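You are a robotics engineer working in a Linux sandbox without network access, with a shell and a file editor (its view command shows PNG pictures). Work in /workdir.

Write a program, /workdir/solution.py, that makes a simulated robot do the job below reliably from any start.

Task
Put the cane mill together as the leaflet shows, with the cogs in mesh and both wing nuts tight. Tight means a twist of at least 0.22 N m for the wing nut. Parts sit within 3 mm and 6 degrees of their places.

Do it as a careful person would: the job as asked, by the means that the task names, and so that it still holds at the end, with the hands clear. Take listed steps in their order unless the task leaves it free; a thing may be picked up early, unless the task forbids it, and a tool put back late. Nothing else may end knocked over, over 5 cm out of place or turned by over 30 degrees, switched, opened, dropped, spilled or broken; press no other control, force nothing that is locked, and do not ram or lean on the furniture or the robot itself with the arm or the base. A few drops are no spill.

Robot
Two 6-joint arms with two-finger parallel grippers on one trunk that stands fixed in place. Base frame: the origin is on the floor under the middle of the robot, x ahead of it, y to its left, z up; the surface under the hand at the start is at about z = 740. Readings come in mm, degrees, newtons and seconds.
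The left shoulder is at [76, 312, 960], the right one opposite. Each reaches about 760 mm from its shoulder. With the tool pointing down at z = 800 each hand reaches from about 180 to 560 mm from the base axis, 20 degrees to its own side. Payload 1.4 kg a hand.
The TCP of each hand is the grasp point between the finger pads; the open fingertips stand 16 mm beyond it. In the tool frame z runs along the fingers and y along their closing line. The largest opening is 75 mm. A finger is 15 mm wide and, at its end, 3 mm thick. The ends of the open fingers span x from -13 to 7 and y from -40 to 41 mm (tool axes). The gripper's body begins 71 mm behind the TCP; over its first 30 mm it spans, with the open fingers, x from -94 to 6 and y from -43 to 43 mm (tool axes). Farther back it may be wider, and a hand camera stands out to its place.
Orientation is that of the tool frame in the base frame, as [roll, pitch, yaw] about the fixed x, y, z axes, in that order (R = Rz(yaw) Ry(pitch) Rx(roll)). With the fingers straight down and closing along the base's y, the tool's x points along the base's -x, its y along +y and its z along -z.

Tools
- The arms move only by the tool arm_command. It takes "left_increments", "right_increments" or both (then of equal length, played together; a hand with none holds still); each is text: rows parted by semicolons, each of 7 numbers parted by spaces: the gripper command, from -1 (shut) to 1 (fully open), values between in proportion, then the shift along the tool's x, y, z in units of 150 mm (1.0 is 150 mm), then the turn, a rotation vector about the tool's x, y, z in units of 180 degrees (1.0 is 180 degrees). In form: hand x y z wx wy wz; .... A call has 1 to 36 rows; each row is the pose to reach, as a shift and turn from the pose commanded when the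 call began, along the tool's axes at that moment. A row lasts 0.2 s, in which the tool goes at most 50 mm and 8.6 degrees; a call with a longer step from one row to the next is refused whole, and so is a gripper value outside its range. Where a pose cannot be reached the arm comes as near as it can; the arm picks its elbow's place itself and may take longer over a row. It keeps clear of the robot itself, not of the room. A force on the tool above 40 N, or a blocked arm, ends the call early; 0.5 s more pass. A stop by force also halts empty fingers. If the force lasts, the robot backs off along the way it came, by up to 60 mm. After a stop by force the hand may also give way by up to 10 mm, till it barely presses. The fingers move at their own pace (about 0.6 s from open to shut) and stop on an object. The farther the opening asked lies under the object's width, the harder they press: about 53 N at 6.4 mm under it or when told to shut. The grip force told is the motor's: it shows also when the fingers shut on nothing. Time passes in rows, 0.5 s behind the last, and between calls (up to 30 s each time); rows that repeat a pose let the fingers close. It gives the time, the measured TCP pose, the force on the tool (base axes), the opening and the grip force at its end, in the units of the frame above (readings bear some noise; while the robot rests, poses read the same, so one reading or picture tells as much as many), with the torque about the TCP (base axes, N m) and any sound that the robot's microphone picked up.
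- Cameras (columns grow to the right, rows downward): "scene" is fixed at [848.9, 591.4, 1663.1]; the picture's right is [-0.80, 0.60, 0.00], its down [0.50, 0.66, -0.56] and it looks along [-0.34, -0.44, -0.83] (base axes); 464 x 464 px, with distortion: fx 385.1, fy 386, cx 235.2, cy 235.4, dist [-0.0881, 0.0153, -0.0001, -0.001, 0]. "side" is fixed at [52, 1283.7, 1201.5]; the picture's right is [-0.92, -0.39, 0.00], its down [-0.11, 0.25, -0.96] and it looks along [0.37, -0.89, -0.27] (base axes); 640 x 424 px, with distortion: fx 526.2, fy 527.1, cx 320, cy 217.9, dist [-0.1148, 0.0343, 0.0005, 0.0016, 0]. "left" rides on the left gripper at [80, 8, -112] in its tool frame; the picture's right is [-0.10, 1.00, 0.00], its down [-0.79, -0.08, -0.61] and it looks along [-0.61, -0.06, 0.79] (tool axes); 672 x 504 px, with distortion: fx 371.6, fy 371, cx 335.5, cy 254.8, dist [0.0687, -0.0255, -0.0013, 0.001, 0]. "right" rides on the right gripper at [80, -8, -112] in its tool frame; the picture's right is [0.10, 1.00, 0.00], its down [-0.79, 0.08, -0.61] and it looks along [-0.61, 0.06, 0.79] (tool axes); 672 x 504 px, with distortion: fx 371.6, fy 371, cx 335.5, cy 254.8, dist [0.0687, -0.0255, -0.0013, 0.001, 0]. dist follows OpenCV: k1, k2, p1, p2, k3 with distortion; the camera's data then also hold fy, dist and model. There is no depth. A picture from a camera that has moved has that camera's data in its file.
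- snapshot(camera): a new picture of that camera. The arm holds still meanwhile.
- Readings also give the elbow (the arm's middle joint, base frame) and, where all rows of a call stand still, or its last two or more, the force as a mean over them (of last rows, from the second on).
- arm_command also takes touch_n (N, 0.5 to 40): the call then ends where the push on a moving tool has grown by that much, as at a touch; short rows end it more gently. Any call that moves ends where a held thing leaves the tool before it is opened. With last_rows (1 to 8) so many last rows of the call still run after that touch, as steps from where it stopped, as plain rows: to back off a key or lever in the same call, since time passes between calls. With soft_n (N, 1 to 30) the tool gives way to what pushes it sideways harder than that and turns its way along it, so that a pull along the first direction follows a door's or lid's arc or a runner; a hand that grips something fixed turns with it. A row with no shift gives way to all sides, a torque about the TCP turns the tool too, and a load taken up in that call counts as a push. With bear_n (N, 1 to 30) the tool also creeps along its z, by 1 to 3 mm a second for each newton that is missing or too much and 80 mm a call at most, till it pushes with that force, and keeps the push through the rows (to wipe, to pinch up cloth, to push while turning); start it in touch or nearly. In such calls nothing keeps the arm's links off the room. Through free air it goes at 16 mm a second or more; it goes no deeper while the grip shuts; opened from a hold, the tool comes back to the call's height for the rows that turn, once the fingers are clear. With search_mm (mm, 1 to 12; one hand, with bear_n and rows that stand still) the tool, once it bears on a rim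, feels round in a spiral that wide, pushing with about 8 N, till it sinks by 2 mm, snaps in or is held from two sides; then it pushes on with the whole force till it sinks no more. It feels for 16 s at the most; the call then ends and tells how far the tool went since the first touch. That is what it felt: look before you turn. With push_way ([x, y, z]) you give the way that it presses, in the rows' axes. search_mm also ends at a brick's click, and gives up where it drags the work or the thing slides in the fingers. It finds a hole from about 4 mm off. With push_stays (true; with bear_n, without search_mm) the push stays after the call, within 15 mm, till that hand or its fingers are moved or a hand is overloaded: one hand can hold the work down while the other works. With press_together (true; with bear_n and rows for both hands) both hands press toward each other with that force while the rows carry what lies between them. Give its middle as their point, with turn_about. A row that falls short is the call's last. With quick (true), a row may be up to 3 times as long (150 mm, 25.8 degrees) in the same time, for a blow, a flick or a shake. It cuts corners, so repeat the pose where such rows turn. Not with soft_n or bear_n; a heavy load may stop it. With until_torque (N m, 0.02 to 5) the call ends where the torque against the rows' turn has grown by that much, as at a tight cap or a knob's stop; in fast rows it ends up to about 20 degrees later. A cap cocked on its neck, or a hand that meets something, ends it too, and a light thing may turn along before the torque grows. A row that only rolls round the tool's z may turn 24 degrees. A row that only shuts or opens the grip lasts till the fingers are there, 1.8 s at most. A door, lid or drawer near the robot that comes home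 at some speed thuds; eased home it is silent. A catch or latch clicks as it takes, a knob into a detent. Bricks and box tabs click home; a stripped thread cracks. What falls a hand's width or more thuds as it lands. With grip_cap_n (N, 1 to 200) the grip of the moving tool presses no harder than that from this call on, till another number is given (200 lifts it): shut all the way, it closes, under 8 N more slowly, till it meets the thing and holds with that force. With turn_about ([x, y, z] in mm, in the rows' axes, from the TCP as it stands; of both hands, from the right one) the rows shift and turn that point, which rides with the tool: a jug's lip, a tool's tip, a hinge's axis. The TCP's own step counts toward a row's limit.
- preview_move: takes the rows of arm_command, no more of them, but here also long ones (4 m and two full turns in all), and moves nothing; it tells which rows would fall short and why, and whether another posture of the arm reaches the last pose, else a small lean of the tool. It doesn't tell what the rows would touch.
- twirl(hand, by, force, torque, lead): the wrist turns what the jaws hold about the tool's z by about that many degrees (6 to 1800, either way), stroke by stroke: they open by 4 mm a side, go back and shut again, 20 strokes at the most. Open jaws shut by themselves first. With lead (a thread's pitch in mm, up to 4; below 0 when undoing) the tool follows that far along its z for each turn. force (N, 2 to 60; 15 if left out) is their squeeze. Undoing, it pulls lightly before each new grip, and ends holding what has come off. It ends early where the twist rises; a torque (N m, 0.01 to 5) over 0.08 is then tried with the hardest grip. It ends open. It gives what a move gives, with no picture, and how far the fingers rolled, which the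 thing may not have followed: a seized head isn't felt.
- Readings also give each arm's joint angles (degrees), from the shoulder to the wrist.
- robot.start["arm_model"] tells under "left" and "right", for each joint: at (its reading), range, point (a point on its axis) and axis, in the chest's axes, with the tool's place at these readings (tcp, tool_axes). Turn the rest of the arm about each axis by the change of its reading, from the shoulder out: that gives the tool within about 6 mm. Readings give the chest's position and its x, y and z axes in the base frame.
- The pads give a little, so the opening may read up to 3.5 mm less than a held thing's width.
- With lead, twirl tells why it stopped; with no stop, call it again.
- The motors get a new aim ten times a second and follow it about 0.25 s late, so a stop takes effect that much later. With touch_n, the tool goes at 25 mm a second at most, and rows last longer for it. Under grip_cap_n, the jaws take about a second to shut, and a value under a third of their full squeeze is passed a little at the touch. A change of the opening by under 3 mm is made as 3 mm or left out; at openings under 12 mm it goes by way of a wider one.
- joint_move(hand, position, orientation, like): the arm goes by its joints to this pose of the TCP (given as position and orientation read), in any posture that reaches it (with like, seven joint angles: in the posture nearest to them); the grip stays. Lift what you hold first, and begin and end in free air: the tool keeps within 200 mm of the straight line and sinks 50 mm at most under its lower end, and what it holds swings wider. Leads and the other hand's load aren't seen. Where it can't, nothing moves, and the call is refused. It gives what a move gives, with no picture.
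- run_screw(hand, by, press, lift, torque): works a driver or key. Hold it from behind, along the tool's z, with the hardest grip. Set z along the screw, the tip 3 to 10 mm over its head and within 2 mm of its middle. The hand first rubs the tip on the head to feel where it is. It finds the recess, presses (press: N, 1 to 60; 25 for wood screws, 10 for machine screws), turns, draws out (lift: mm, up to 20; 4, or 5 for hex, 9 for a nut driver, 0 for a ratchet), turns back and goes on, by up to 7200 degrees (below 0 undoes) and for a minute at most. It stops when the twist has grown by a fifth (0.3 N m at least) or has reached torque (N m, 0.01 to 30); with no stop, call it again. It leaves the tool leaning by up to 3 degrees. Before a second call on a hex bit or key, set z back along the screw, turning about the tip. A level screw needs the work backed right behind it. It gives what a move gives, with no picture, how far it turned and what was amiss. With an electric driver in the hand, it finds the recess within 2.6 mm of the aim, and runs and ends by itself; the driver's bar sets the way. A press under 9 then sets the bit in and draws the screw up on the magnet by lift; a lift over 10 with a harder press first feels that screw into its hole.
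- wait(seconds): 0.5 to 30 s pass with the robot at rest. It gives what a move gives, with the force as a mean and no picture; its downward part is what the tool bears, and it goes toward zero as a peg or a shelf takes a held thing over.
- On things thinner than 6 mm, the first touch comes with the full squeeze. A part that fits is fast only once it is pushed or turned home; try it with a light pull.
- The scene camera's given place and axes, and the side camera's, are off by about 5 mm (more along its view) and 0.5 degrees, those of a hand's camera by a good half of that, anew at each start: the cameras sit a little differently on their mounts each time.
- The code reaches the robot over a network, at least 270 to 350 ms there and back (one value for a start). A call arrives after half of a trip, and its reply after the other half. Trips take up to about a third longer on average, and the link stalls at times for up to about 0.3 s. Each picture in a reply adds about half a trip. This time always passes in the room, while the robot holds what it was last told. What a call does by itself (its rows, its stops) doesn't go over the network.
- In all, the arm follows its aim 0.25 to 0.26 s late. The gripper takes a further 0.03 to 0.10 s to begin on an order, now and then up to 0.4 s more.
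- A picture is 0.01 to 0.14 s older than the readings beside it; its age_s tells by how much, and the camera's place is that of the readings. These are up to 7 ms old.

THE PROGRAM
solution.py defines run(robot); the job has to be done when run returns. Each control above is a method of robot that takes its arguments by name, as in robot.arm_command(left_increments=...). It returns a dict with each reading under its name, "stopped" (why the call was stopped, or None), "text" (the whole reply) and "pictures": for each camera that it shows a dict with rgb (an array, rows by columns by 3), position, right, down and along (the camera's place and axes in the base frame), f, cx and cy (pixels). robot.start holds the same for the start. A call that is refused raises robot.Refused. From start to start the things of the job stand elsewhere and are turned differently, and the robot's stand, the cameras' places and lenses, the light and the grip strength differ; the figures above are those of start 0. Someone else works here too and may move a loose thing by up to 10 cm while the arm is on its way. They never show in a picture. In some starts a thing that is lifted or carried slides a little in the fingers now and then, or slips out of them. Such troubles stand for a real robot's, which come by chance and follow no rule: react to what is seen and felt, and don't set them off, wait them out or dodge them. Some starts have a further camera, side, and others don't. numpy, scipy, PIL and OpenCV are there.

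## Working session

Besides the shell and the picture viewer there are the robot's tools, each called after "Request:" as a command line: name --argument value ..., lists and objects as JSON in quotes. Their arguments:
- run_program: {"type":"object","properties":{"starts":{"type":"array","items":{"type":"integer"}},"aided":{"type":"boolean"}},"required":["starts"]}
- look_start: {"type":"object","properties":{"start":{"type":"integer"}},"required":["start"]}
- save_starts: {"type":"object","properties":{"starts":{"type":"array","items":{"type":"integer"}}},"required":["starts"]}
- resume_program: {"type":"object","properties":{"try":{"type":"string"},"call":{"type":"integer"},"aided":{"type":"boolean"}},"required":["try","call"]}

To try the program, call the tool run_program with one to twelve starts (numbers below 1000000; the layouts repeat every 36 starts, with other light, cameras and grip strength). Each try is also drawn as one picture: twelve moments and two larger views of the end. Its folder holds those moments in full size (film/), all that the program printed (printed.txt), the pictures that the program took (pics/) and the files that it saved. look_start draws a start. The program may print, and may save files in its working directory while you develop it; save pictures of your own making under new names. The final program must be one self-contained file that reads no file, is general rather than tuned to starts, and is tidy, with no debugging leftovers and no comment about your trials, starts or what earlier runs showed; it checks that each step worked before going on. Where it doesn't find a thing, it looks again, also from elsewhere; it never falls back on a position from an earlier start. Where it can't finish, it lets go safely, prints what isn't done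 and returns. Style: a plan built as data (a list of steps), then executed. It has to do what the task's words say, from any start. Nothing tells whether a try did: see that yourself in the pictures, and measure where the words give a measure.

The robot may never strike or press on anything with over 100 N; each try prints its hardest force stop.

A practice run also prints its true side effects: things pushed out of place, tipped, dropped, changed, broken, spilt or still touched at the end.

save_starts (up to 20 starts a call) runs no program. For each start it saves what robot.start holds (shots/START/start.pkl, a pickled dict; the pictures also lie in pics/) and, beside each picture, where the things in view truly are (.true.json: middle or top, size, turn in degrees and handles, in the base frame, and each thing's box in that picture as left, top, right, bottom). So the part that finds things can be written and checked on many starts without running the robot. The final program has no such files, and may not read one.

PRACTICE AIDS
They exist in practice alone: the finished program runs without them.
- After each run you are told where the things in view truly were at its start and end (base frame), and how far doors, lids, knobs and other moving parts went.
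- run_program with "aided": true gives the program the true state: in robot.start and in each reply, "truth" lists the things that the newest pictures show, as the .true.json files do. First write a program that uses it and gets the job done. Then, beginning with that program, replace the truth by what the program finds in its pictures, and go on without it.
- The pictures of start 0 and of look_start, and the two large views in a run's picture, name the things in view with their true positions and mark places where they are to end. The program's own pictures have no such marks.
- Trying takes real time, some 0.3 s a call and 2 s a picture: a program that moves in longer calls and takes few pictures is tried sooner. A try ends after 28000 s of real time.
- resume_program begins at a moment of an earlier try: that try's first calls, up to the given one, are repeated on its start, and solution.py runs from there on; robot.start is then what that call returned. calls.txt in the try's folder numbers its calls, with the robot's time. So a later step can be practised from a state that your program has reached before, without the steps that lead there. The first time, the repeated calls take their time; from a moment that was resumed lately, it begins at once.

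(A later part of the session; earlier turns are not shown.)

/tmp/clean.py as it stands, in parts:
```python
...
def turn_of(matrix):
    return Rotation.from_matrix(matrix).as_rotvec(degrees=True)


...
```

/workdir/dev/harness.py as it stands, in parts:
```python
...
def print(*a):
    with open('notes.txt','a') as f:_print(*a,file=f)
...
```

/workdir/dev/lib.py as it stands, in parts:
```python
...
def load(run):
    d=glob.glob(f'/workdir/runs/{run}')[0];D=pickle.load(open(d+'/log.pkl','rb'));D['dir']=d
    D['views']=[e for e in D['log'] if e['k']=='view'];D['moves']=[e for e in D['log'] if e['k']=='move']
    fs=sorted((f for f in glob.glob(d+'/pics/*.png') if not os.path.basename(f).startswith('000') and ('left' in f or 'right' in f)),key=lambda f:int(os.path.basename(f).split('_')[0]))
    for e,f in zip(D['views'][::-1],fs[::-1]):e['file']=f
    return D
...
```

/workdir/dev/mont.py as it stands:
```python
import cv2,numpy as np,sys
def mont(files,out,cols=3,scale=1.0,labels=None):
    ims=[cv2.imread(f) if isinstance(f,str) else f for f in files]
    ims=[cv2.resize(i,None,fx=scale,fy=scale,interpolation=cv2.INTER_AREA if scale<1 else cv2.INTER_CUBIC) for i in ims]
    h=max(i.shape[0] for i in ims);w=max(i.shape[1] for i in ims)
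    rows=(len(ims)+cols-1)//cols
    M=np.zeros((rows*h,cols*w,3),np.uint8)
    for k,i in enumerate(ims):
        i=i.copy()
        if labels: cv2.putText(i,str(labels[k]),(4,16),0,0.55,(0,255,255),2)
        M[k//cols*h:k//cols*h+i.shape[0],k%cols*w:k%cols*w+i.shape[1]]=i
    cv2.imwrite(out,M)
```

Request:
run_program --starts '[163,149,160,171]'

```text
start 163: the program ran to its end; ended at 2379 s after 951 calls; force stops 0; side effects: none; picture: runs/032_start163/film.png
truly, at the start (base frame, mm): brass bush middle [504.0, 355.0, 749.0], turned -99.0 degrees; brass bush middle [614.0, 245.0, 749.0], turned -124.0 degrees; brass bush middle [609.0, 325.0, 749.0], turned -73.0 degrees; brass bush middle [409.0, 438.0, 749.0], turned -92.0 degrees; brass bush middle [528.0, 404.0, 749.0], turned -105.0 degrees; brass bush middle [644.0, 461.0, 749.0], turned -81.0 degrees; long drive roller middle [439.0, 271.0, 819.0], turned -82.0 degrees; side roller middle [351.0, 259.0, 803.0], turned -82.0 degrees; side roller middle [526.0, 283.0, 803.0], turned -82.0 degrees; mill post middle [528.0, 532.0, 781.0], turned -88.0 degrees; mill post middle [595.0, 509.0, 781.0], turned -98.0 degrees; green top beam middle [514.0, -161.0, 749.0], turned 11.0 degrees; cane guide middle [773.0, -292.0, 771.0], turned -104.0 degrees; juice strainer middle [461.0, -324.0, 752.0], turned -91.0 degrees; red crank middle [542.0, -253.0, 761.0], turned -2.0 degrees; crank grip middle [523.0, -435.0, 763.0], turned -93.0 degrees
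truly, at the end (base frame, mm): brass bush middle [519.0, -11.0, 873.0], turned -129.0 degrees; brass bush middle [520.0, 40.0, 873.0], turned -144.0 degrees; brass bush middle [519.0, -11.0, 774.0], turned -93.0 degrees; brass bush middle [519.0, 92.0, 773.0], turned -132.0 degrees; brass bush middle [520.0, 39.0, 773.0], turned -139.0 degrees; brass bush middle [519.0, 92.0, 873.0], turned -122.0 degrees; long drive roller middle [520.0, 40.0, 841.0], turned -89.0 degrees; side roller middle [519.0, 92.0, 824.0], turned -107.0 degrees; side roller middle [519.0, -11.0, 824.0], turned -113.0 degrees; mill post middle [519.0, -72.0, 815.0], turned -89.0 degrees; mill post middle [521.0, 152.0, 815.0], turned -89.0 degrees; green top beam middle [520.0, 40.0, 865.0], turned 90.0 degrees; cane guide middle [476.0, 14.0, 805.0], turned -90.0 degrees; juice strainer middle [466.0, 86.0, 776.0], turned -32.0 degrees; red crank middle [521.0, -19.0, 917.0], turned -89.0 degrees; crank grip middle [522.0, -80.0, 929.0], turned -54.0 degrees

start 149: the program ran to its end; ended at 2134 s after 847 calls; force stops 0; side effects: none; picture: runs/032_start149/film.png
truly, at the start (base frame, mm): brass bush middle [567.0, 302.0, 749.0], turned -85.0 degrees; brass bush middle [471.0, 307.0, 749.0], turned -55.0 degrees; brass bush middle [640.0, 315.0, 749.0], turned -106.0 degrees; brass bush middle [396.0, 448.0, 749.0], turned -106.0 degrees; brass bush middle [497.0, 389.0, 749.0], turned -71.0 degrees; brass bush middle [575.0, 349.0, 749.0], turned -79.0 degrees; long drive roller middle [506.0, 227.0, 819.0], turned -91.0 degrees; side roller middle [418.0, 228.0, 803.0], turned -91.0 degrees; side roller middle [594.0, 225.0, 803.0], turned -91.0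 degrees; mill post middle [403.0, 528.0, 781.0], turned -107.0 degrees; mill post middle [473.0, 540.0, 781.0], turned -83.0 degrees; green top beam middle [553.0, -179.0, 749.0], turned 1.0 degrees; cane guide middle [685.0, -363.0, 771.0], turned -63.0 degrees; juice strainer middle [484.0, -365.0, 752.0], turned -69.0 degrees; red crank middle [626.0, -251.0, 761.0], turned 7.0 degrees; crank grip middle [584.0, -329.0, 763.0], turned -92.0 degrees
truly, at the end (base frame, mm): brass bush middle [520.0, 40.0, 873.0], turned -102.0 degrees; brass bush middle [520.0, -11.0, 773.0], turned -67.0 degrees; brass bush middle [519.0, -11.0, 873.0], turned -126.0 degrees; brass bush middle [520.0, 40.0, 773.0], turned -146.0 degrees; brass bush middle [519.0, 92.0, 773.0], turned -103.0 degrees; brass bush middle [520.0, 92.0, 873.0], turned -102.0 degrees; long drive roller middle [520.0, 40.0, 841.0], turned -91.0 degrees; side roller middle [519.0, 92.0, 824.0], turned -104.0 degrees; side roller middle [519.0, -11.0, 824.0], turned -104.0 degrees; mill post middle [521.0, -72.0, 815.0], turned -179.0 degrees; mill post middle [519.0, 153.0, 815.0], turned -90.0 degrees; green top beam middle [520.0, 41.0, 865.0], turned 90.0 degrees; cane guide middle [476.0, 14.0, 805.0], turned -90.0 degrees; juice strainer middle [465.0, 85.0, 776.0], turned -21.0 degrees; red crank middle [520.0, -18.0, 917.0], turned -90.0 degrees; crank grip middle [519.0, -80.0, 929.0], turned -52.0 degrees

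start 160: the program ran to its end; ended at 2303 s after 922 calls; force stops 1, the hardest at 40 N; side effects: none; picture: runs/032_start160/film.png
truly, at the start (base frame, mm): brass bush middle [383.0, 362.0, 749.0], turned -109.0 degrees; brass bush middle [475.0, 344.0, 749.0], turned -97.0 degrees; brass bush middle [653.0, 328.0, 749.0], turned -89.0 degrees; brass bush middle [453.0, 421.0, 749.0], turned -113.0 degrees; brass bush middle [529.0, 343.0, 749.0], turned -115.0 degrees; brass bush middle [514.0, 427.0, 749.0], turned -80.0 degrees; long drive roller middle [549.0, 239.0, 819.0], turned -89.0 degrees; side roller middle [461.0, 237.0, 803.0], turned -89.0 degrees; side roller middle [637.0, 240.0, 803.0], turned -89.0 degrees; mill post middle [589.0, 391.0, 781.0], turned -119.0 degrees; mill post middle [673.0, 383.0, 781.0], turned -125.0 degrees; green top beam middle [527.0, -146.0, 749.0], turned 7.0 degrees; cane guide middle [626.0, -265.0, 771.0], turned -89.0 degrees; juice strainer middle [472.0, -337.0, 752.0], turned -67.0 degrees; red crank middle [502.0, -251.0, 761.0], turned 15.0 degrees; crank grip middle [589.0, -350.0, 763.0], turned -66.0 degrees
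truly, at the end (base frame, mm): brass bush middle [520.0, 93.0, 773.0], turned -139.0 degrees; brass bush middle [519.0, 40.0, 873.0], turned -134.0 degrees; brass bush middle [520.0, 92.0, 873.0], turned -111.0 degrees; brass bush middle [520.0, 40.0, 773.0], turned -165.0 degrees; brass bush middle [519.0, -12.0, 873.0], turned -155.0 degrees; brass bush middle [520.0, -12.0, 773.0], turned -126.0 degrees; long drive roller middle [519.0, 40.0, 840.0], turned -91.0 degrees; side roller middle [519.0, -11.0, 824.0], turned -106.0 degrees; side roller middle [520.0, 93.0, 824.0], turned -106.0 degrees; mill post middle [521.0, -72.0, 815.0], turned -90.0 degrees; mill post middle [521.0, 152.0, 815.0], turned -89.0 degrees; green top beam middle [520.0, 40.0, 865.0], turned 90.0 degrees; cane guide middle [476.0, 14.0, 805.0], turned -91.0 degrees; juice strainer middle [466.0, 85.0, 776.0], turned -24.0 degrees; red crank middle [519.0, -18.0, 917.0], turned -90.0 degrees; crank grip middle [518.0, -80.0, 929.0], turned 121.0 degrees

start 171: the program ran to its end; ended at 3056 s after 1206 calls; force stops 0; side effects: none; picture: runs/032_start171/film.png
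truly, at the start (base frame, mm): brass bush middle [487.0, 355.0, 749.0], turned -97.0 degrees; brass bush middle [683.0, 344.0, 749.0], turned -63.0 degrees; brass bush middle [571.0, 367.0, 749.0], turned -118.0 degrees; brass bush middle [418.0, 421.0, 749.0], turned -95.0 degrees; brass bush middle [567.0, 439.0, 749.0], turned -84.0 degrees; brass bush middle [501.0, 420.0, 749.0], turned -81.0 degrees; long drive roller middle [501.0, 270.0, 819.0], turned -79.0 degrees; side roller middle [414.0, 253.0, 803.0], turned -79.0 degrees; side roller middle [587.0, 287.0, 803.0], turned -79.0 degrees; mill post middle [435.0, 484.0, 781.0], turned -114.0 degrees; mill post middle [616.0, 479.0, 781.0], turned -99.0 degrees; green top beam middle [549.0, -152.0, 749.0], turned 4.0 degrees; cane guide middle [713.0, -347.0, 771.0], turned -63.0 degrees; juice strainer middle [484.0, -346.0, 752.0], turned -69.0 degrees; red crank middle [588.0, -253.0, 761.0], turned 15.0 degrees; crank grip middle [631.0, -434.0, 763.0], turned -85.0 degrees
truly, at the end (base frame, mm): brass bush middle [519.0, 40.0, 774.0], turned -136.0 degrees; brass bush middle [520.0, 92.0, 873.0], turned -93.0 degrees; brass bush middle [519.0, -11.0, 873.0], turned -146.0 degrees; brass bush middle [520.0, 40.0, 873.0], turned -145.0 degrees; brass bush middle [520.0, -12.0, 773.0], turned -126.0 degrees; long drive roller middle [519.0, 40.0, 841.0], turned -90.0 degrees; side roller middle [519.0, -11.0, 824.0], turned -107.0 degrees; side roller middle [519.0, 93.0, 824.0], turned -79.0 degrees; mill post middle [520.0, -73.0, 815.0], turned -180.0 degrees; mill post middle [521.0, 153.0, 815.0], turned -90.0 degrees; green top beam middle [520.0, 40.0, 865.0], turned 90.0 degrees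; cane guide middle [476.0, 14.0, 805.0], turned -90.0 degrees; juice strainer middle [466.0, 86.0, 776.0], turned -12.0 degrees; red crank middle [520.0, -19.0, 916.0], turned -90.0 degrees; crank grip middle [520.0, -80.0, 928.0], turned -45.0 degrees; wing nut middle [520.0, -72.0, 884.0], turned -154.0 degrees
```

View /workdir/runs/032_start163/film.png

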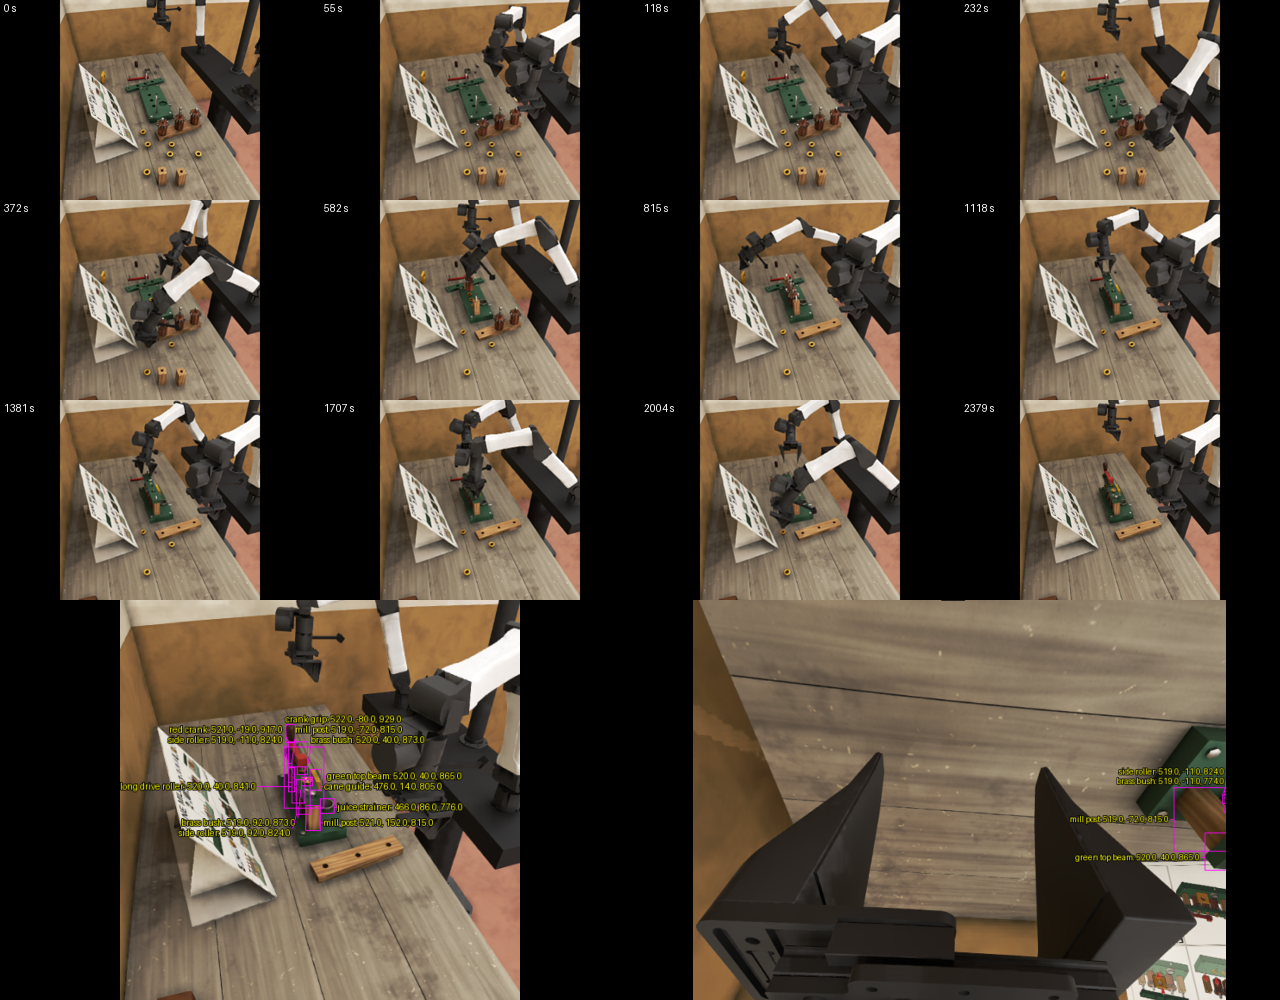

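```bash
cd /workdir; for r in runs/032_*; do echo "== $r"; awk '!/^    /' $r/notes.txt | cut -c1-160; grep "stopped" $r/notes.txt | grep -v torque | cut -c1-150; grep -v "^      " $r/notes.txt | awk '/^    [0-9]+ [0-9]+ [a-z ]+$/' | tr -s ' ' | tr '\n' ';'; echo; done
```

```text
== runs/032_start149
right post: the post has been moved
real 3491 cpu 305 MB 319
 38 102 strainer; 64 164 left lower bush; 90 235 middle lower bush; 116 306 right lower bush; 142 377 right post; 147 391 right post; 179 472 left post; 208 536 right roller; 236 606 drive roller; 263 672 left roller; 293 750 left post square; 297 763 right post square; 300 772 guide; 326 837 beam; 355 905 right wing nut; 379 959 right wing nut tight; 519 1309 left wing nut; 564 1420 left wing nut tight; 674 1705 right upper bush; 701 1778 middle upper bush; 728 1841 left upper bush; 754 1901 crank; 800 2018 crank square; 803 2029 grip; 827 2080 crank still square;
== runs/032_start160
grip: the grip is not where it was
real 3826 cpu 338 MB 338
      stopped stopped in row 2 (right hand): the force on the tool passed its limit at 40 N (the reading []
 41 110 strainer; 68 170 left lower bush; 96 242 middle lower bush; 123 314 right lower bush; 150 388 right post; 180 457 left post; 207 515 right roller; 235 585 drive roller; 262 648 left roller; 288 709 left post square; 292 721 right post square; 295 731 guide; 321 789 beam; 367 900 right wing nut; 397 976 right wing nut tight; 561 1382 left wing nut; 606 1493 left wing nut tight; 732 1804 right upper bush; 757 1872 middle upper bush; 789 1949 left upper bush; 815 2014 crank; 866 2150 crank square; 885 2200 grip; 887 2208 grip; 918 2283 crank still square;
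== runs/032_start163
strainer: the strainer is not where it was
real 3876 cpu 342 MB 315
 38 102 strainer; 40 110 strainer; 71 188 left lower bush; 98 265 middle lower bush; 124 338 right lower bush; 151 410 right post; 180 480 left post; 209 544 right roller; 235 609 drive roller; 263 676 left roller; 288 733 left post square; 292 746 right post square; 295 755 guide; 356 906 beam; 403 1021 right wing nut; 432 1095 right wing nut tight; 570 1450 left wing nut; 612 1548 left wing nut tight; 761 1914 right upper bush; 787 1987 middle upper bush; 815 2057 left upper bush; 852 2140 crank; 902 2257 crank square; 921 2305 grip; 947 2363 crank still square;
== runs/032_start171
strainer: the strainer has been moved
beam: the beam is not to be seen in its place
real 5018 cpu 403 MB 326
 40 110 strainer; 44 120 strainer; 76 201 left lower bush; 103 281 middle lower bush; 129 355 right lower bush; 156 430 right post; 185 502 left post; 214 568 right roller; 242 640 drive roller; 268 703 left roller; 294 766 left post square; 298 778 right post square; 317 820 guide; 358 918 beam; 466 1158 beam; 558 1355 right wing nut; 593 1438 right wing nut tight; 836 2116 left wing nut; 895 2255 left wing nut tight; 1031 2620 right upper bush; 1056 2689 middle upper bush; 1087 2765 left upper bush; 1115 2829 crank; 1172 2968 crank square; 1175 2980 grip; 1201 3039 crank still square;
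```

```bash
cd /workdir; sed -n '/ 918 beam$/,/ right wing nut$/p' runs/032_start171/notes.txt | cut -c1-170
```

```text
    358 918 beam
    358 918 plan False right 22.7 [-0.1  3.4 -9.4] 0.0 0.0 11.0
    362 933 far 0.7 [ 573.6 -138.4  736.2]
    364 936 near 0.7 [ 573.  -138.9  736.5]
    369 948 took 43.7 [-0.4  0.  -6. ] [-0.4 -0.   0.5]
    374 967 down [-1.4 -2.8 -0.2] [-0.6  0.3  0.5] F [-0.6  0.7  0.7]
    377 971 rests True [-2.9  2.2 -0.2  0.5  0.1  0.7]
    377 971 plan True left 17.5 [ 0.2 -7.1 -7.1] 15.0 0.0 11.0
    381 987 far 0.7 [368.8  37.5 739.9]
    383 990 near 0.6 [368.7  37.3 739.8]
    390 1006 took 44.1 [ 0.2  0.1 -6.3] [ 0.8 -0.  -0.9]
    394 1018 slide 0.7
    394 1018 staged [-0.  -0.4 80.2] [0.5 0.4 0.5] F [-6.   0.  -5.6]
    398 1024 slide 0.6 0.6 0.5 0.1
    398 1024 looked [-1.3  2.6 43.9] [0.2 0.2 0.2] F [ 5.  -0.7 -3.6]
    400 1033 aimed 0.0 [ 0.3  2.  44.6] [-0.  -0.3 -0. ] F [-0.9  0.4 -4.7]
    401 1035 sunk [ 0.2  1.2 30.3] [-1.5  0.1 -0.1] F [-4.   0.9 -3.5]
    402 1037 pressed [-0.5  0.7 29.3] [-1.6  0.3 -0. ] F [-0.8  0.2  2.5]
    406 1041 slide 0.6 0.5 0.5 0.1
    406 1041 looked [-0.2  0.4 40. ] [-0.3 -0.5  0.2] F [ 5.8 -0.3 -4.6]
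    407 1046 aimed 0.0 [ 0.6  1.7 40.3] [ 0.  -0.6 -0.1] F [-2.3 -0.3 -4.8]
    408 1048 sunk [ 0.5  1.7 33.8] [-0.5 -0.4 -0. ] F [-1.   1.1 -4.7]
    409 1050 pressed [-0.4  1.3 29.2] [-1. -0.  0.] F [-4.9  1.3  0.9]
    413 1054 slide 0.6 0.5 0.5 0.1
    413 1054 looked [ 0.1  0.6 38.6] [-0.7 -0.1 -0. ] F [ 5.7 -1.5 -3.6]
    414 1060 aimed 0.0 [-0.4  0.5 38.1] [-0.7  0.1 -0.1] F [-0.2 -0.4 -4.8]
    415 1062 sunk [-0.5 -0.3 30.9] [-1.5  0.3 -0.1] F [-1.7  1.  -3.9]
    416 1064 pressed [-0.7 -0.6 29.4] [-1.7  0.4 -0.1] F [-1.8  0.   1.7]
    420 1067 slide 0.6 0.5 0.5 0.2
    420 1067 looked [ 0.1  0.9 39.1] [-0.3 -0.3 -0.1] F [ 4.8 -1.6 -4. ]
    422 1075 aimed 0.0 [ 1.4  0.5 39.7] [-0.7 -0.7  0. ] F [-0.4  0.1 -4.9]
    423 1077 sunk [ 1.2  0.7 33.6] [-1.1 -0.5  0. ] F [-0.5  0.3 -4.3]
    424 1079 pressed [ 0.7  0.4 29.4] [-1.5 -0.2  0.1] F [-4.4  0.   0.6]
    428 1083 slide 0.6 0.5 0.5 0.1
    428 1083 looked [ 0.5 -0.5 38.9] [-0.3  0.  -0.3] F [ 5.1 -0.3 -4.7]
    430 1091 aimed 0.0 [-0.   2.4 38.5] [0.2 0.3 0.1] F [ 1.6 -0.8 -4.9]
    431 1093 sunk [ 0.2  2.  31.2] [-0.6  0.4  0. ] F [-2.7  0.9 -3.9]
    432 1095 pressed [-0.1  1.7 29.2] [-0.7  0.5  0. ] F [0.2 0.6 2.6]
    436 1099 slide 0.6 0.5 0.5 0.1
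    436 1099 looked [-0.3  0.1 36.7] [-0.6  0.   0.2] F [ 4.9 -1.4 -3.3]
    438 1107 aimed 0.0 [-0.4 -1.3 35.7] [-0.9  0.   0.2] F [-0.1 -0.5 -4.5]
    439 1109 sunk [-0.4 -1.1 33. ] [-1.   0.1  0. ] F [-1.1  1.2 -4. ]
    440 1110 pressed [-1.  -1.7 28.6] [-1.5  0.4  0.1] F [-1.6  0.4  2.5]
    444 1114 slide 0.6 0.5 0.5 0.1
    444 1114 looked [-0.2 -0.3 39.7] [-0.3 -0.3 -0. ] F [ 5.6 -0.4 -4.1]
    446 1123 aimed 0.0 [ 2.5  2.2 40.4] [ 0.1 -1.1 -0. ] F [-0.8 -0.1 -4. ]
    447 1125 sunk [ 2.4  2.1 34.4] [-0.2 -1.   0. ] F [ 0.4  0.5 -3.7]
    448 1127 pressed [ 1.8  1.4 29.6] [-0.7 -0.7  0. ] F [-4.7  0.7  0.4]
    452 1131 slide 0.6 0.5 0.5 0.1
    452 1131 looked [ 0.6 -0.4 38.8] [-0.5  0.3 -0.1] F [ 4.9 -1.5 -4. ]
    455 1142 aimed 0.0 [-1.7  2.2 37. ] [ 0.1  1.2 -0.1] F [-0.9  0.1 -5.2]
    456 1144 sunk [-1.4  1.7 33.1] [-0.3  1.2 -0.1] F [-2.9  0.3 -2.8]
    457 1146 pressed [-0.8  0.5 25. ] [-1.1  1.1 -0.2] F [-0.8  2.  -0.6]
    458 1147 home [ 0.4  0.7 20.4] [ 0.6 -1.9  0.1] F [1.6 1.2 3. ]
    460 1147 slide 0.2 0.3 0.3 0.5
    460 1147 stuck [ 0.8 -0.  18.8] [ 0.6 -4.   0.2] F [1.6 1.2 3. ]
    462 1154 home [-0.5  1.2  1.6] [-0.1 -0.6  0.2] F [0.8 3.  7.6]
    466 1158 left [ 1.1 -0.3  0.2  0.5  0.4  0.8] 0.1 0.1 0.1 0.0 0.1 0.0
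beam: the beam is not to be seen in its place
    466 1158 beam
    471 1173 examined beam 1.2 [539.   54.3 865.9] 3.5 [-0.   0.1  1. ] 119.8 4.0 118.2 176.0 61.3 0.0 20.3 0.0 118.2 176.0 -1.5 175.0 -0.8 178.0
    471 1173 plan True left 18.2 [ 0.2 -7.1 -7.1] 15.0 0.0 11.0
    473 1186 far 0.7 [538.9  52.3 860.7]
    475 1189 near 0.5 [538.1  51.  860.6]
    480 1200 took 44.1 [-2.9  0.7 -5.1] [ 1.2 -0.  -1.2]
    485 1210 slide 0.7
    485 1210 staged [ 0.7  0.7 75.8] [-0.1  0.3  0.3] F [ 4.7 -1.  -3.7]
    489 1216 slide 0.6 0.5 0.5 0.2
    489 1216 looked [-1.7  0.9 40.2] [-0.4  0.5  0.2] F [ 5.3 -1.9 -3.4]
    491 1224 aimed 0.0 [-0.1  1.  40.9] [-0.5  0.   0. ] F [ 0.1 -0.2 -5.5]
    492 1226 sunk [-0.2 -0.1 30.5] [-1.7  0.3  0.1] F [-4.1  0.9 -4.9]
    493 1228 pressed [-0.6 -0.8 29.3] [-1.7  0.4  0.1] F [-0.3  0.8  3.7]
    497 1232 slide 0.6 0.5 0.5 0.2
    497 1232 looked [-0.8 -0.5 39.6] [-0.2 -0.2 -0.1] F [ 5.  -0.8 -3.2]
    500 1243 aimed 0.0 [ 0.1 -0.1 40.1] [-0.1 -0.5  0. ] F [ 0.8 -0.2 -4.4]
    501 1245 sunk [-0.1 -1.  30.4] [-1.2 -0.2 -0.1] F [-2.8  0.3 -3.8]
    502 1247 pressed [-0.6 -1.1 29.5] [-1.2 -0.   0.1] F [-1.9 -0.2  2.1]
    506 1251 slide 0.6 0.5 0.5 0.1
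    506 1251 looked [-0.6 -0.4 40.3] [-0.8  0.2 -0.2] F [ 5.9 -0.3 -4.2]
    507 1257 aimed 0.0 [-0.7  1.2 39.6] [-0.5  0.2 -0. ] F [ 0.4  0.5 -4.2]
    508 1259 sunk [-1.1  0.3 31.4] [-1.4  0.5  0. ] F [ 0.1 -0.4 -3.7]
    509 1261 pressed [-0.9  0.3 28.7] [-1.5  0.5 -0.1] F [-0.8  1.3  0. ]
    513 1265 slide 0.6 0.5 0.5 0.1
    513 1265 looked [-1.1 -0.6 38.9] [-0.5 -0.2  0.1] F [ 4.6 -0.5 -4.6]
    516 1276 aimed 0.0 [ 1.4 -0.2 40.6] [-0.5 -1.  -0. ] F [-0.7  0.  -5.2]
    517 1278 sunk [ 0.8 -1.  31.6] [-1.4 -0.6  0.1] F [-0.6  0.1 -1.6]
    518 1280 pressed [ 0.3 -1.6 29.5] [-1.7 -0.4  0. ] F [-2.2  1.3  1.9]
    522 1284 slide 0.6 0.5 0.5 0.1
    522 1284 looked [-1.1 -1.  41.5] [-0.4  0.6 -0.1] F [ 5.5 -0.8 -3.8]
    523 1290 aimed 0.0 [-0.3  3.2 41.8] [0.5 0.4 0. ] F [-0.8  0.3 -4.3]
    524 1292 sunk [-0.8  1.8 32.9] [-0.5  0.7  0. ] F [-1.   0.1 -3.1]
    525 1294 pressed [-0.1  1.5 29.1] [-1.   0.6 -0. ] F [-5.6  1.   1.3]
    529 1297 slide 0.6 0.5 0.5 0.5
    529 1297 looked [-0.6 -0.4 39.6] [-0.1 -0.2  0.2] F [ 5.5 -0.4 -3.6]
    529 1297 aimed 0.0 [-0.6 -0.4 39.6] [-0.1 -0.2  0.2] F [ 5.5 -0.4 -3.6]
    530 1302 sunk [-1.2 -1.1 30.8] [-0.9  0.2  0.2] F [-1.9  0.5 -3.9]
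    531 1304 pressed [-1.4 -1.2 29.5] [-1.1  0.3  0.2] F [-1.8  1.4  2.2]
    535 1308 slide 0.6 0.5 0.5 0.1
    535 1308 looked [-1.4 -0.5 39.3] [-0.4  0.2  0.3] F [ 4.9  0.1 -4.3]
    538 1320 aimed 0.0 [ 2.7  2.4 42.4] [ 0.4 -1.1 -0.1] F [ 0.8 -0.2 -5. ]
    539 1322 sunk [ 2.3  1.5 31.6] [-0.7 -0.7  0. ] F [-3.6  0.5 -3.1]
    540 1324 pressed [ 1.5  1.2 30. ] [-0.9 -0.4  0. ] F [-4.2  0.7  2.3]
    544 1328 slide 0.5 0.5 0.5 0.1
    544 1328 looked [ 0.1 -1.  40.6] [-0.3  0.4 -0.1] F [ 5.5 -0.2 -3.4]
    547 1339 aimed 0.0 [-1.7  1.9 39.4] [ 0.5  1.  -0.1] F [ 1.1 -0.7 -3.6]
    548 1341 sunk [-1.8  1.9 32.9] [-0.   1.3 -0.1] F [-0.3 -0.2 -4. ]
    549 1343 pressed [-2.8  1.7 16.6] [-1.3  1.9  0.2] F [ 0.8 -0.5 -3. ]
    550 1345 home [1.  0.3 6.9] [-0.4 -1.4 -0. ] F [ 3.3  0.9 -0.7]
    552 1345 slide 0.2 0.5 0.5 0.1
    552 1345 stuck [-0.7  1.2  8.3] [-0.3 -3.1  0.3] F [ 3.3  0.9 -0.7]
    554 1352 home [-2.8  1.7 -1.5] [0.1 0.3 0.3] F [0.7 1.2 7.9]
    558 1355 left [ 0.2  1.4  0.1 -0.1 -0.   0.3] 0.4 0.1 -0.0 0.0 0.4 0.0
    558 1355 right wing nut
```

```bash
cd /workdir; grep -n -B8 -A8 "passed its limit" runs/032_start160/notes.txt | cut -c1-170; sed -n '/ 1438 right wing nut tight$/,/ left wing nut$/p' runs/032_start171/notes.txt | grep -E "nut|stroke|twist" | cut -c1-150
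```

```text
7-    51 133 took 42.5 [ 0.5  0.3 -1.9] [ 0.6 -0.1 -0.9]
8-    55 150 slide 0.5 0.5 0.5 0.3
9-    55 150 staged [ 0.   2.9 33.6] [-0.1 -0.2  0.3] F [-2.7 -3.4 -0.5]
10-    58 154 slide 0.5 0.5 0.4 0.2
11-    58 154 looked [ 3.5 -2.1 14.5] [-0.6 -0.4 -0.1] F [0.8 0.6 1.1]
12-    60 161 aimed 2.0 [-1.5  1.9 16.5] [0.3 0.8 0. ] F [-0.5 -2.7 -0.7]
13-    61 163 sunk [ 0.9 -0.7  5.2] [-0.5  0.1  0. ] F [-1.5 -2.  -0.1]
14-    62 165 pressed [ 0.9 -1.4  3.7] [-0.8 -0.   0.1] F [-1.5 -1.5  5.4]
15:      stopped stopped in row 2 (right hand): the force on the tool passed its limit at 40 N (the reading []
16-    68 170 left [ 0.2 -0.8 -0.2 -0.4  0.5 -0. ] 0.7 0.2 0.1 0.1 0.6 0.2
17-    68 170 left lower bush
18-    68 170 plan True left 3.5 [ 1.6 -0.6 -9.8] 0.0 0.0 17.0
19-    70 187 far 0.7 [373.  363.9 739.4]
20-    72 189 near 0.8 [373.3 364.3 740.1]
21-    79 203 took 26.6 [ 0.3  0.9 -1.9] [-0.1 -0.  -0.4]
22-    85 225 slide 0.6
23-    85 225 staged [ -0.  -18.9  45.1] [-0.1  0.1 -0.3] F [-3.9  0.8  0. ]
    593 1438 right wing nut tight
    598 1453 nut 0.6 [0.1 0.2 8. ] -17.1 27.4 [ 1.1  3.7 51.4]
    601 1460 nut 0.2 [-0.4 -0.1  7.2] -84.8 89.6 [-4.3  2.8 -1.9]
    607 1474 stroke 98.0 -2.8 96.3 0.0 2.0 ght hand): the torque grew by the amount asked; th
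    610 1478 nut 0.4 [0.2 0.  8.1] 177.0 12.2 [-21.8  -1.8  -2.5]
    614 1493 stroke 0.3 -3.3 -36.2 3.8 2.0 None
    617 1498 nut 0.5 [ 0.4 -0.4  7.2] -27.5 55.2 [ 3.6  0.6 11.4]
    621 1514 stroke 68.7 83.8 -38.8 43.7 11.0 None
    624 1519 nut 0.6 [-0.   0.1  7.4] 81.8 44.1 [-2.2  0.  15.2]
    628 1539 stroke 82.4 -0.6 -38.5 16.3 8.0 None
    631 1544 nut 0.6 [ 0.4 -0.4  7.4] -38.2 56.8 [-2.  -1.2 12.6]
    635 1560 stroke 57.1 84.6 -38.5 43.3 10.0 None
    638 1564 nut 0.4 [ 0.  -0.1  6.9] 61.8 46.1 [-0.7  4.  15.9]
    642 1582 stroke 62.2 -0.4 -38.5 16.0 9.0 None
    645 1587 nut 0.5 [ 0.5 -0.4  6.6] -42.3 56.8 [-0.2  0.2 14.7]
    648 1602 stroke 57.1 80.6 -38.7 43.3 4.0 None
    651 1606 nut 0.5 [-0.  -0.   6.3] 43.6 41.7 [-0.6  2.2 14.1]
    653 1620 stroke 42.0 1.6 -38.6 16.3 8.0 None
    656 1625 nut 0.5 [ 0.9 -0.5  6.1] -32.4 58.6 [-0.6 -0.4 14.2]
    660 1641 stroke 63.8 83.8 -38.1 43.3 7.0 None
    663 1645 nut 0.4 [ 0.1 -0.1  5.7] 49.1 45.9 [-0.4  3.2 12.4]
    665 1659 stroke 46.3 2.9 -38.8 16.0 4.0 None
    668 1664 nut 0.5 [ 1.  -0.6  5.2] -34.0 59.5 [-1.3 -0.1 12.9]
    671 1679 stroke 59.9 86.2 -38.2 43.3 6.0 None
    674 1684 nut 0.4 [ 0.1 -0.2  5. ] 59.4 48.4 [ 0.8  5.  12.1]
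    678 1701 stroke 59.6 -0.1 -38.9 16.3 5.0 None
    681 1705 nut 0.5 [ 0.7 -0.5  4.6] -38.6 56.5 [ 0.1  0.8 13.4]
    684 1719 stroke 57.1 84.3 -38.6 43.3 4.0 None
    687 1724 nut 0.4 [ 0.1 -0.1  4.3] 50.4 45.7 [-0.8  2.4 11.9]
    689 1738 stroke 46.0 4.5 -39.1 16.0 4.0 None
    692 1742 nut 0.4 [ 0.7 -0.5  4. ] -33.1 60.8 [-1.3  0.4 11. ]
    695 1757 stroke 61.3 85.6 -38.1 43.3 6.0 None
    698 1761 nut 0.5 [ 0.2 -0.2  3.7] 63.3 47.9 [-2.   3.  10.5]
    702 1779 stroke 63.6 -0.3 -38.6 16.3 7.0 None
    705 1784 nut 0.5 [ 0.6 -0.5  3.3] -35.3 56.7 [-0.7 -0.3 10.7]
    708 1799 stroke 56.9 87.8 -38.5 43.3 8.0 None
    711 1803 nut 0.4 [ 0.1 -0.2  3.1] 50.8 49.2 [-0.8  2.5 11.1]
    713 1817 stroke 49.6 1.1 -38.9 16.3 5.0 None
    716 1822 nut 0.4 [ 0.8 -0.6  2.7] -34.5 57.5 [-1.6 -0.8 10.4]
    719 1836 stroke 57.8 87.6 -38.1 43.3 8.0 None
    722 1841 nut 0.3 [0.  0.  2.4] 53.0 49.8 [-0.5  2.6  9.6]
    724 1855 stroke 50.1 2.8 -38.6 16.0 7.0 None
    727 1859 nut 0.4 [ 0.6 -0.3  2. ] -31.2 60.2 [-0.7  1.3  9.1]
    730 1874 stroke 60.7 88.1 -37.0 43.3 19.0 None
    733 1879 nut 0.3 [ 0.6 -0.5  1.4] 52.5 50.2 [-1.3 -1.  10.3]
    735 1893 stroke 50.4 2.1 -38.9 16.0 2.0 None
    738 1898 nut 0.4 [ 1.  -0.6  1.1] -24.2 59.1 [-0.2  1.8  9. ]
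    742 1914 stroke 72.1 83.7 -37.4 43.3 5.0 None
    745 1919 nut 0.4 [ 0.5 -0.6  0.9] 47.0 46.5 [-0.6  2.2  9.1]
    747 1933 stroke 46.7 0.3 -38.6 16.3 8.0 None
    750 1938 nut 0.4 [ 1.  -0.6  0.5] -33.7 57.8 [ 0.5  1.4 10.2]
    754 1955 stroke 58.1 88.1 -36.8 43.3 -1.0 ight hand): the torque grew by the amount asked; t
    757 1960 twist 30.0 -37.0 42.9 [0.2 0.3 1.2] [  2. -10.  14.] [-1.1 -0.4  1.3]
    758 1962 twist 42.5 -37.1 42.9 [0.1 0.3 1.7] [-14.  18.  11.] [1.2 0.6 1.1]
    759 1964 twist 55.0 -37.1 42.9 [-0.1  0.4  2.3] [-32.  25.  13.] [-0.2  0.2 -0.1]
    760 1966 twist 67.5 -37.3 42.9 [0.2 0.5 2.7] [-48.  43.  18.] [ 1.5  0.6 -1. ]
    761 1968 twist 80.0 -37.4 42.9 [-0.   0.6  3.2] [-48.  47.  13.] [1.2 1.3 0.1]
    762 1970 twist 92.5 -37.8 42.9 [-0.1  0.6  3.5] [-52.  54.  28.] [1. 1. 1.]
    763 1972 twist 105.0 -38.1 42.9 [-0.6  0.6  3.7] [-57.  61.  32.] [ 0.6 -0.2 -0.6]
    764 1973 twist 117.5 -38.3 42.9 [-0.5  0.7  4.1] [-55.  56.  34.] [1.5 1.8 0. ]
    767 1978 nut 0.4 [ 0.5 -0.5  0.2] 52.4 51.3 [-1.3  1.4  9. ]
    771 1990 stroke 51.7 0.7 28.7 15.6 10.0 ight hand): the torque grew by the amount asked; t
    774 1995 twist 30.0 28.4 14.8 [0.2 0.9 1.3] [-1. 39. 24.] [ 1.7 -1.2  1.1]
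    775 1997 twist 42.5 27.7 14.8 [0.2 1.2 1.4] [-14.  39.  18.] [2.7 0.3 0.4]
    776 1999 twist 55.0 27.1 14.8 [0.2 1.4 1.6] [-16.  26.  24.] [ 2.3  0.2 -0.1]
    777 2001 twist 67.5 26.6 14.8 [0.2 1.6 1.8] [-8. 19. 29.] [ 0.2 -0.1 -0.7]
    778 2003 twist 80.0 25.8 14.8 [0.2 1.7 1.8] [-14.  20.  31.] [-0.4  1.3 -0.2]
    779 2005 twist 92.5 25.2 14.8 [-0.   1.8  1.9] [-10.   0.  34.] [-0.9  0.3 -1.3]
    780 2007 twist 105.0 24.4 14.8 [0.2 2.  1.9] [-5. -8. 28.] [-0.8  0.1  0. ]
    781 2008 twist 117.5 23.8 14.8 [-0.1  2.2  2. ] [ -8. -20.  29.] [-0.5  1.4 -1.3]
    784 2012 nut 0.4 [-0.1  0.1  0.5] 44.9 28.8 [-1.4  0.7  9.8]
    789 2026 stroke 45.1 -0.2 22.7 15.6 19.0 ight hand): the torque grew by the amount asked; t
    792 2030 twist 30.0 22.3 14.8 [0.  0.9 1.3] [ 8. 34. 27.] [ 0.1 -1.4  0.5]
    793 2032 twist 42.5 21.8 14.8 [-0.   1.2  1.5] [-4. 25. 33.] [ 0.1 -0.6  1.2]
    794 2034 twist 55.0 21.2 14.8 [-0.1  1.4  1.7] [-2. 22. 30.] [0.4 0.4 0.3]
    795 2036 twist 67.5 20.5 14.8 [-0.1  1.7  1.8] [-2. 11. 31.] [-0.2  0.   0.2]
    796 2038 twist 80.0 20.0 14.8 [-0.2  1.9  2. ] [  0. -10.  33.] [-1.9 -0.4 -1.3]
    797 2040 twist 92.5 19.2 14.8 [-0.  2.  2.] [-6. 16. 40.] [ 0.4 -0.5  1. ]
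    798 2042 twist 105.0 18.6 14.8 [-0.1  2.2  2.1] [-14.  16.  29.] [-0.2  0.4  0.1]
    799 2044 twist 117.5 17.8 14.8 [-0.1  2.3  2.1] [-9.  9. 38.] [0.5 0.  0. ]
    802 2047 nut 0.3 [-0.2  0.4  0.7] 39.5 22.2 [-0.4  1.9 10. ]
    807 2061 stroke 39.7 -0.2 15.3 16.0 17.0 ight hand): the torque grew by the amount asked; t
    810 2066 twist 30.0 15.1 14.8 [0.2 1.1 1.4] [19. 23. 28.] [ 0.4 -0.5  0.8]
    811 2068 twist 42.5 14.6 14.8 [0.1 1.3 1.7] [10. 20. 33.] [ 0.8 -1.9 -0.1]
    812 2070 twist 55.0 14.0 14.8 [0.1 1.6 1.9] [-3. 40. 41.] [2.2 0.4 0.7]
    813 2072 twist 67.5 13.4 14.8 [0.  1.8 2. ] [ 7. 51. 41.] [ 1.5 -0.4  1.4]
    814 2074 twist 80.0 12.8 14.8 [0.1 2.1 2.3] [-7. 34. 33.] [ 1.6 -0.2  0. ]
    815 2076 twist 92.5 12.2 14.8 [0.  2.2 2.3] [-6. 29. 44.] [-0.3  0.6  0. ]
    816 2078 twist 105.0 11.3 14.8 [0.1 2.4 2.3] [-4. 34. 40.] [0.7 0.2 0.8]
    817 2080 twist 117.5 10.8 14.8 [0.  2.6 2.5] [-12.  32.  36.] [-0.7  0.4  0.4]
    820 2083 nut 0.4 [-0.3  0.5  0.3] 33.5 15.0 [-0.2  2.7  8.7]
    825 2096 stroke 33.6 -0.2 8.8 16.3 24.0 ight hand): the torque grew by the amount asked; t
    828 2101 twist 30.0 8.8 14.8 [-0.   1.3  1.6] [34.  6. 39.] [-0.2 -2.7  0. ]
    829 2103 twist 42.5 8.3 14.8 [0.1 1.5 1.9] [32. 44. 43.] [ 0.2 -1.7  1.8]
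    830 2105 twist 55.0 7.9 14.8 [0.  1.8 2.2] [11. 38. 39.] [ 0.5 -0.4  1.8]
    831 2107 twist 67.5 7.3 14.8 [-0.   2.1  2.4] [11. 28. 43.] [ 1.4 -1.2  0.1]
    832 2109 twist 80.0 6.6 14.8 [-0.   2.2  2.5] [ 4. 19. 46.] [-0.3 -0.4 -0.4]
    833 2111 twist 92.5 5.8 14.8 [-0.1  2.4  2.4] [ 1. 37. 51.] [0.7 0.2 1.2]
    836 2116 left wing nut
```

```bash
cd /workdir/dev; cat vw.py; python3 - <<'E'
from lib import *
D=load('032_start171')
for e in D['views']:
    if 390<=e['call']<=472:print(e['call'],e['arm'],e['caller'][-3:],(e['p']-e['p0'][0]).round(1),turn_of(e['R']@e['p0'][1].T).round(1))
E
```

```text
from lib import *
D=load(sys.argv[1]);calls=[int(c) for c in sys.argv[2].split(',')];size=int(sys.argv[3]) if len(sys.argv)>3 else 448;ims=[]
for c in calls:
    e=min(D['views'],key=lambda e:abs(e['call']-c));v=getview(D,e);T=things_of(e['things'] or [])
    im=overlay(v,T,s=size/672) if T and len(sys.argv)<5 else cv2.resize(v.rgb[:,:,::-1],None,fx=size/672,fy=size/672,interpolation=cv2.INTER_AREA);cv2.putText(im,str(e['call']),(4,16),0,.5,(0,255,255),1);ims.append(im)
n=max(1,1400//size);ims+=[0*ims[0]]*(-len(ims)%n if len(ims)>n else 0)
cv2.imwrite('m0.png',np.vstack([np.hstack(ims[i:i+n]) for i in range(0,len(ims),n)]))
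393 left ['bring', 'look', 'picture'] [0.  0.2 0.6] [0.2 0.  0.3]
394 right ['bring', 'look', 'picture'] [ 2.1 -0.3  1.1] [0.1 0.3 0.3]
397 left ['put', 'look', 'picture'] [1.3 1.9 1. ] [0.2 0.2 0.2]
398 right ['put', 'look', 'picture'] [ 0.2  1.1 -1.2] [ 0.5 -0.2 -0.1]
405 left ['put', 'look', 'picture'] [ 0.1 -0.  -0.5] [-0.1  0.1  0.2]
406 right ['put', 'look', 'picture'] [-0.9 -0.3 -1.7] [-0.3  0.2  0.1]
412 left ['put', 'look', 'picture'] [ 0.2 -0.2  0.1] [ 0.   0.2 -0. ]
413 right ['put', 'look', 'picture'] [-0.3 -0.1 -0.8] [-0.1  0.2  0. ]
419 left ['put', 'look', 'picture'] [-0.1 -0.  -0.1] [-0.  -0.1  0. ]
420 right ['put', 'look', 'picture'] [-0.8  0.3 -1. ] [-0.1 -0.  -0.1]
427 left ['put', 'look', 'picture'] [ 0.2 -0.1  0.2] [-0.  -0.1  0. ]
428 right ['put', 'look', 'picture'] [-0.4 -0.4 -0.9] [-0.1  0.   0.1]
435 left ['put', 'look', 'picture'] [-0.6 -0.3 -0.7] [0.1 0.1 0. ]
436 right ['put', 'look', 'picture'] [ 0.1 -0.4 -0.5] [-0.   0.1  0.1]
443 left ['put', 'look', 'picture'] [-0.1  0.6  0.5] [-0.2 -0.2 -0. ]
444 right ['put', 'look', 'picture'] [-0.6 -0.2 -0.9] [-0.1 -0.2  0.1]
451 left ['put', 'look', 'picture'] [ 0.  -0.6  0.1] [0.  0.1 0.1]
452 right ['put', 'look', 'picture'] [-0.1  0.1 -0.5] [-0.1 -0.  -0. ]
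459 left ['feel_in', 'look', 'picture'] [-0.9 -0.3 -1.2] [ 0.4 -0.1  0.1]
460 right ['feel_in', 'look', 'picture'] [-1.   0.3 -0.8] [-0.1 -0.2 -0.1]
465 left ['check_seat', 'look', 'picture'] [0.7 0.9 5. ] [ 0.2 -0.2 -0.8]
466 right ['check_seat', 'look', 'picture'] [ 0.   0.2 -0.1] [-0.  0. -0.]
469 left ['face', 'look', 'picture'] [-1.4  0.1  6.3] [0.3 0.2 0.7]
471 left ['face', 'look', 'picture'] [ 0.9 -0.4 -1.7] [-0.1  0.2  0.4]
```

```bash
cd /workdir/dev; python3 vw.py 032_start171 451,452,459,460,465,466 672
```

```text
(no output)
```

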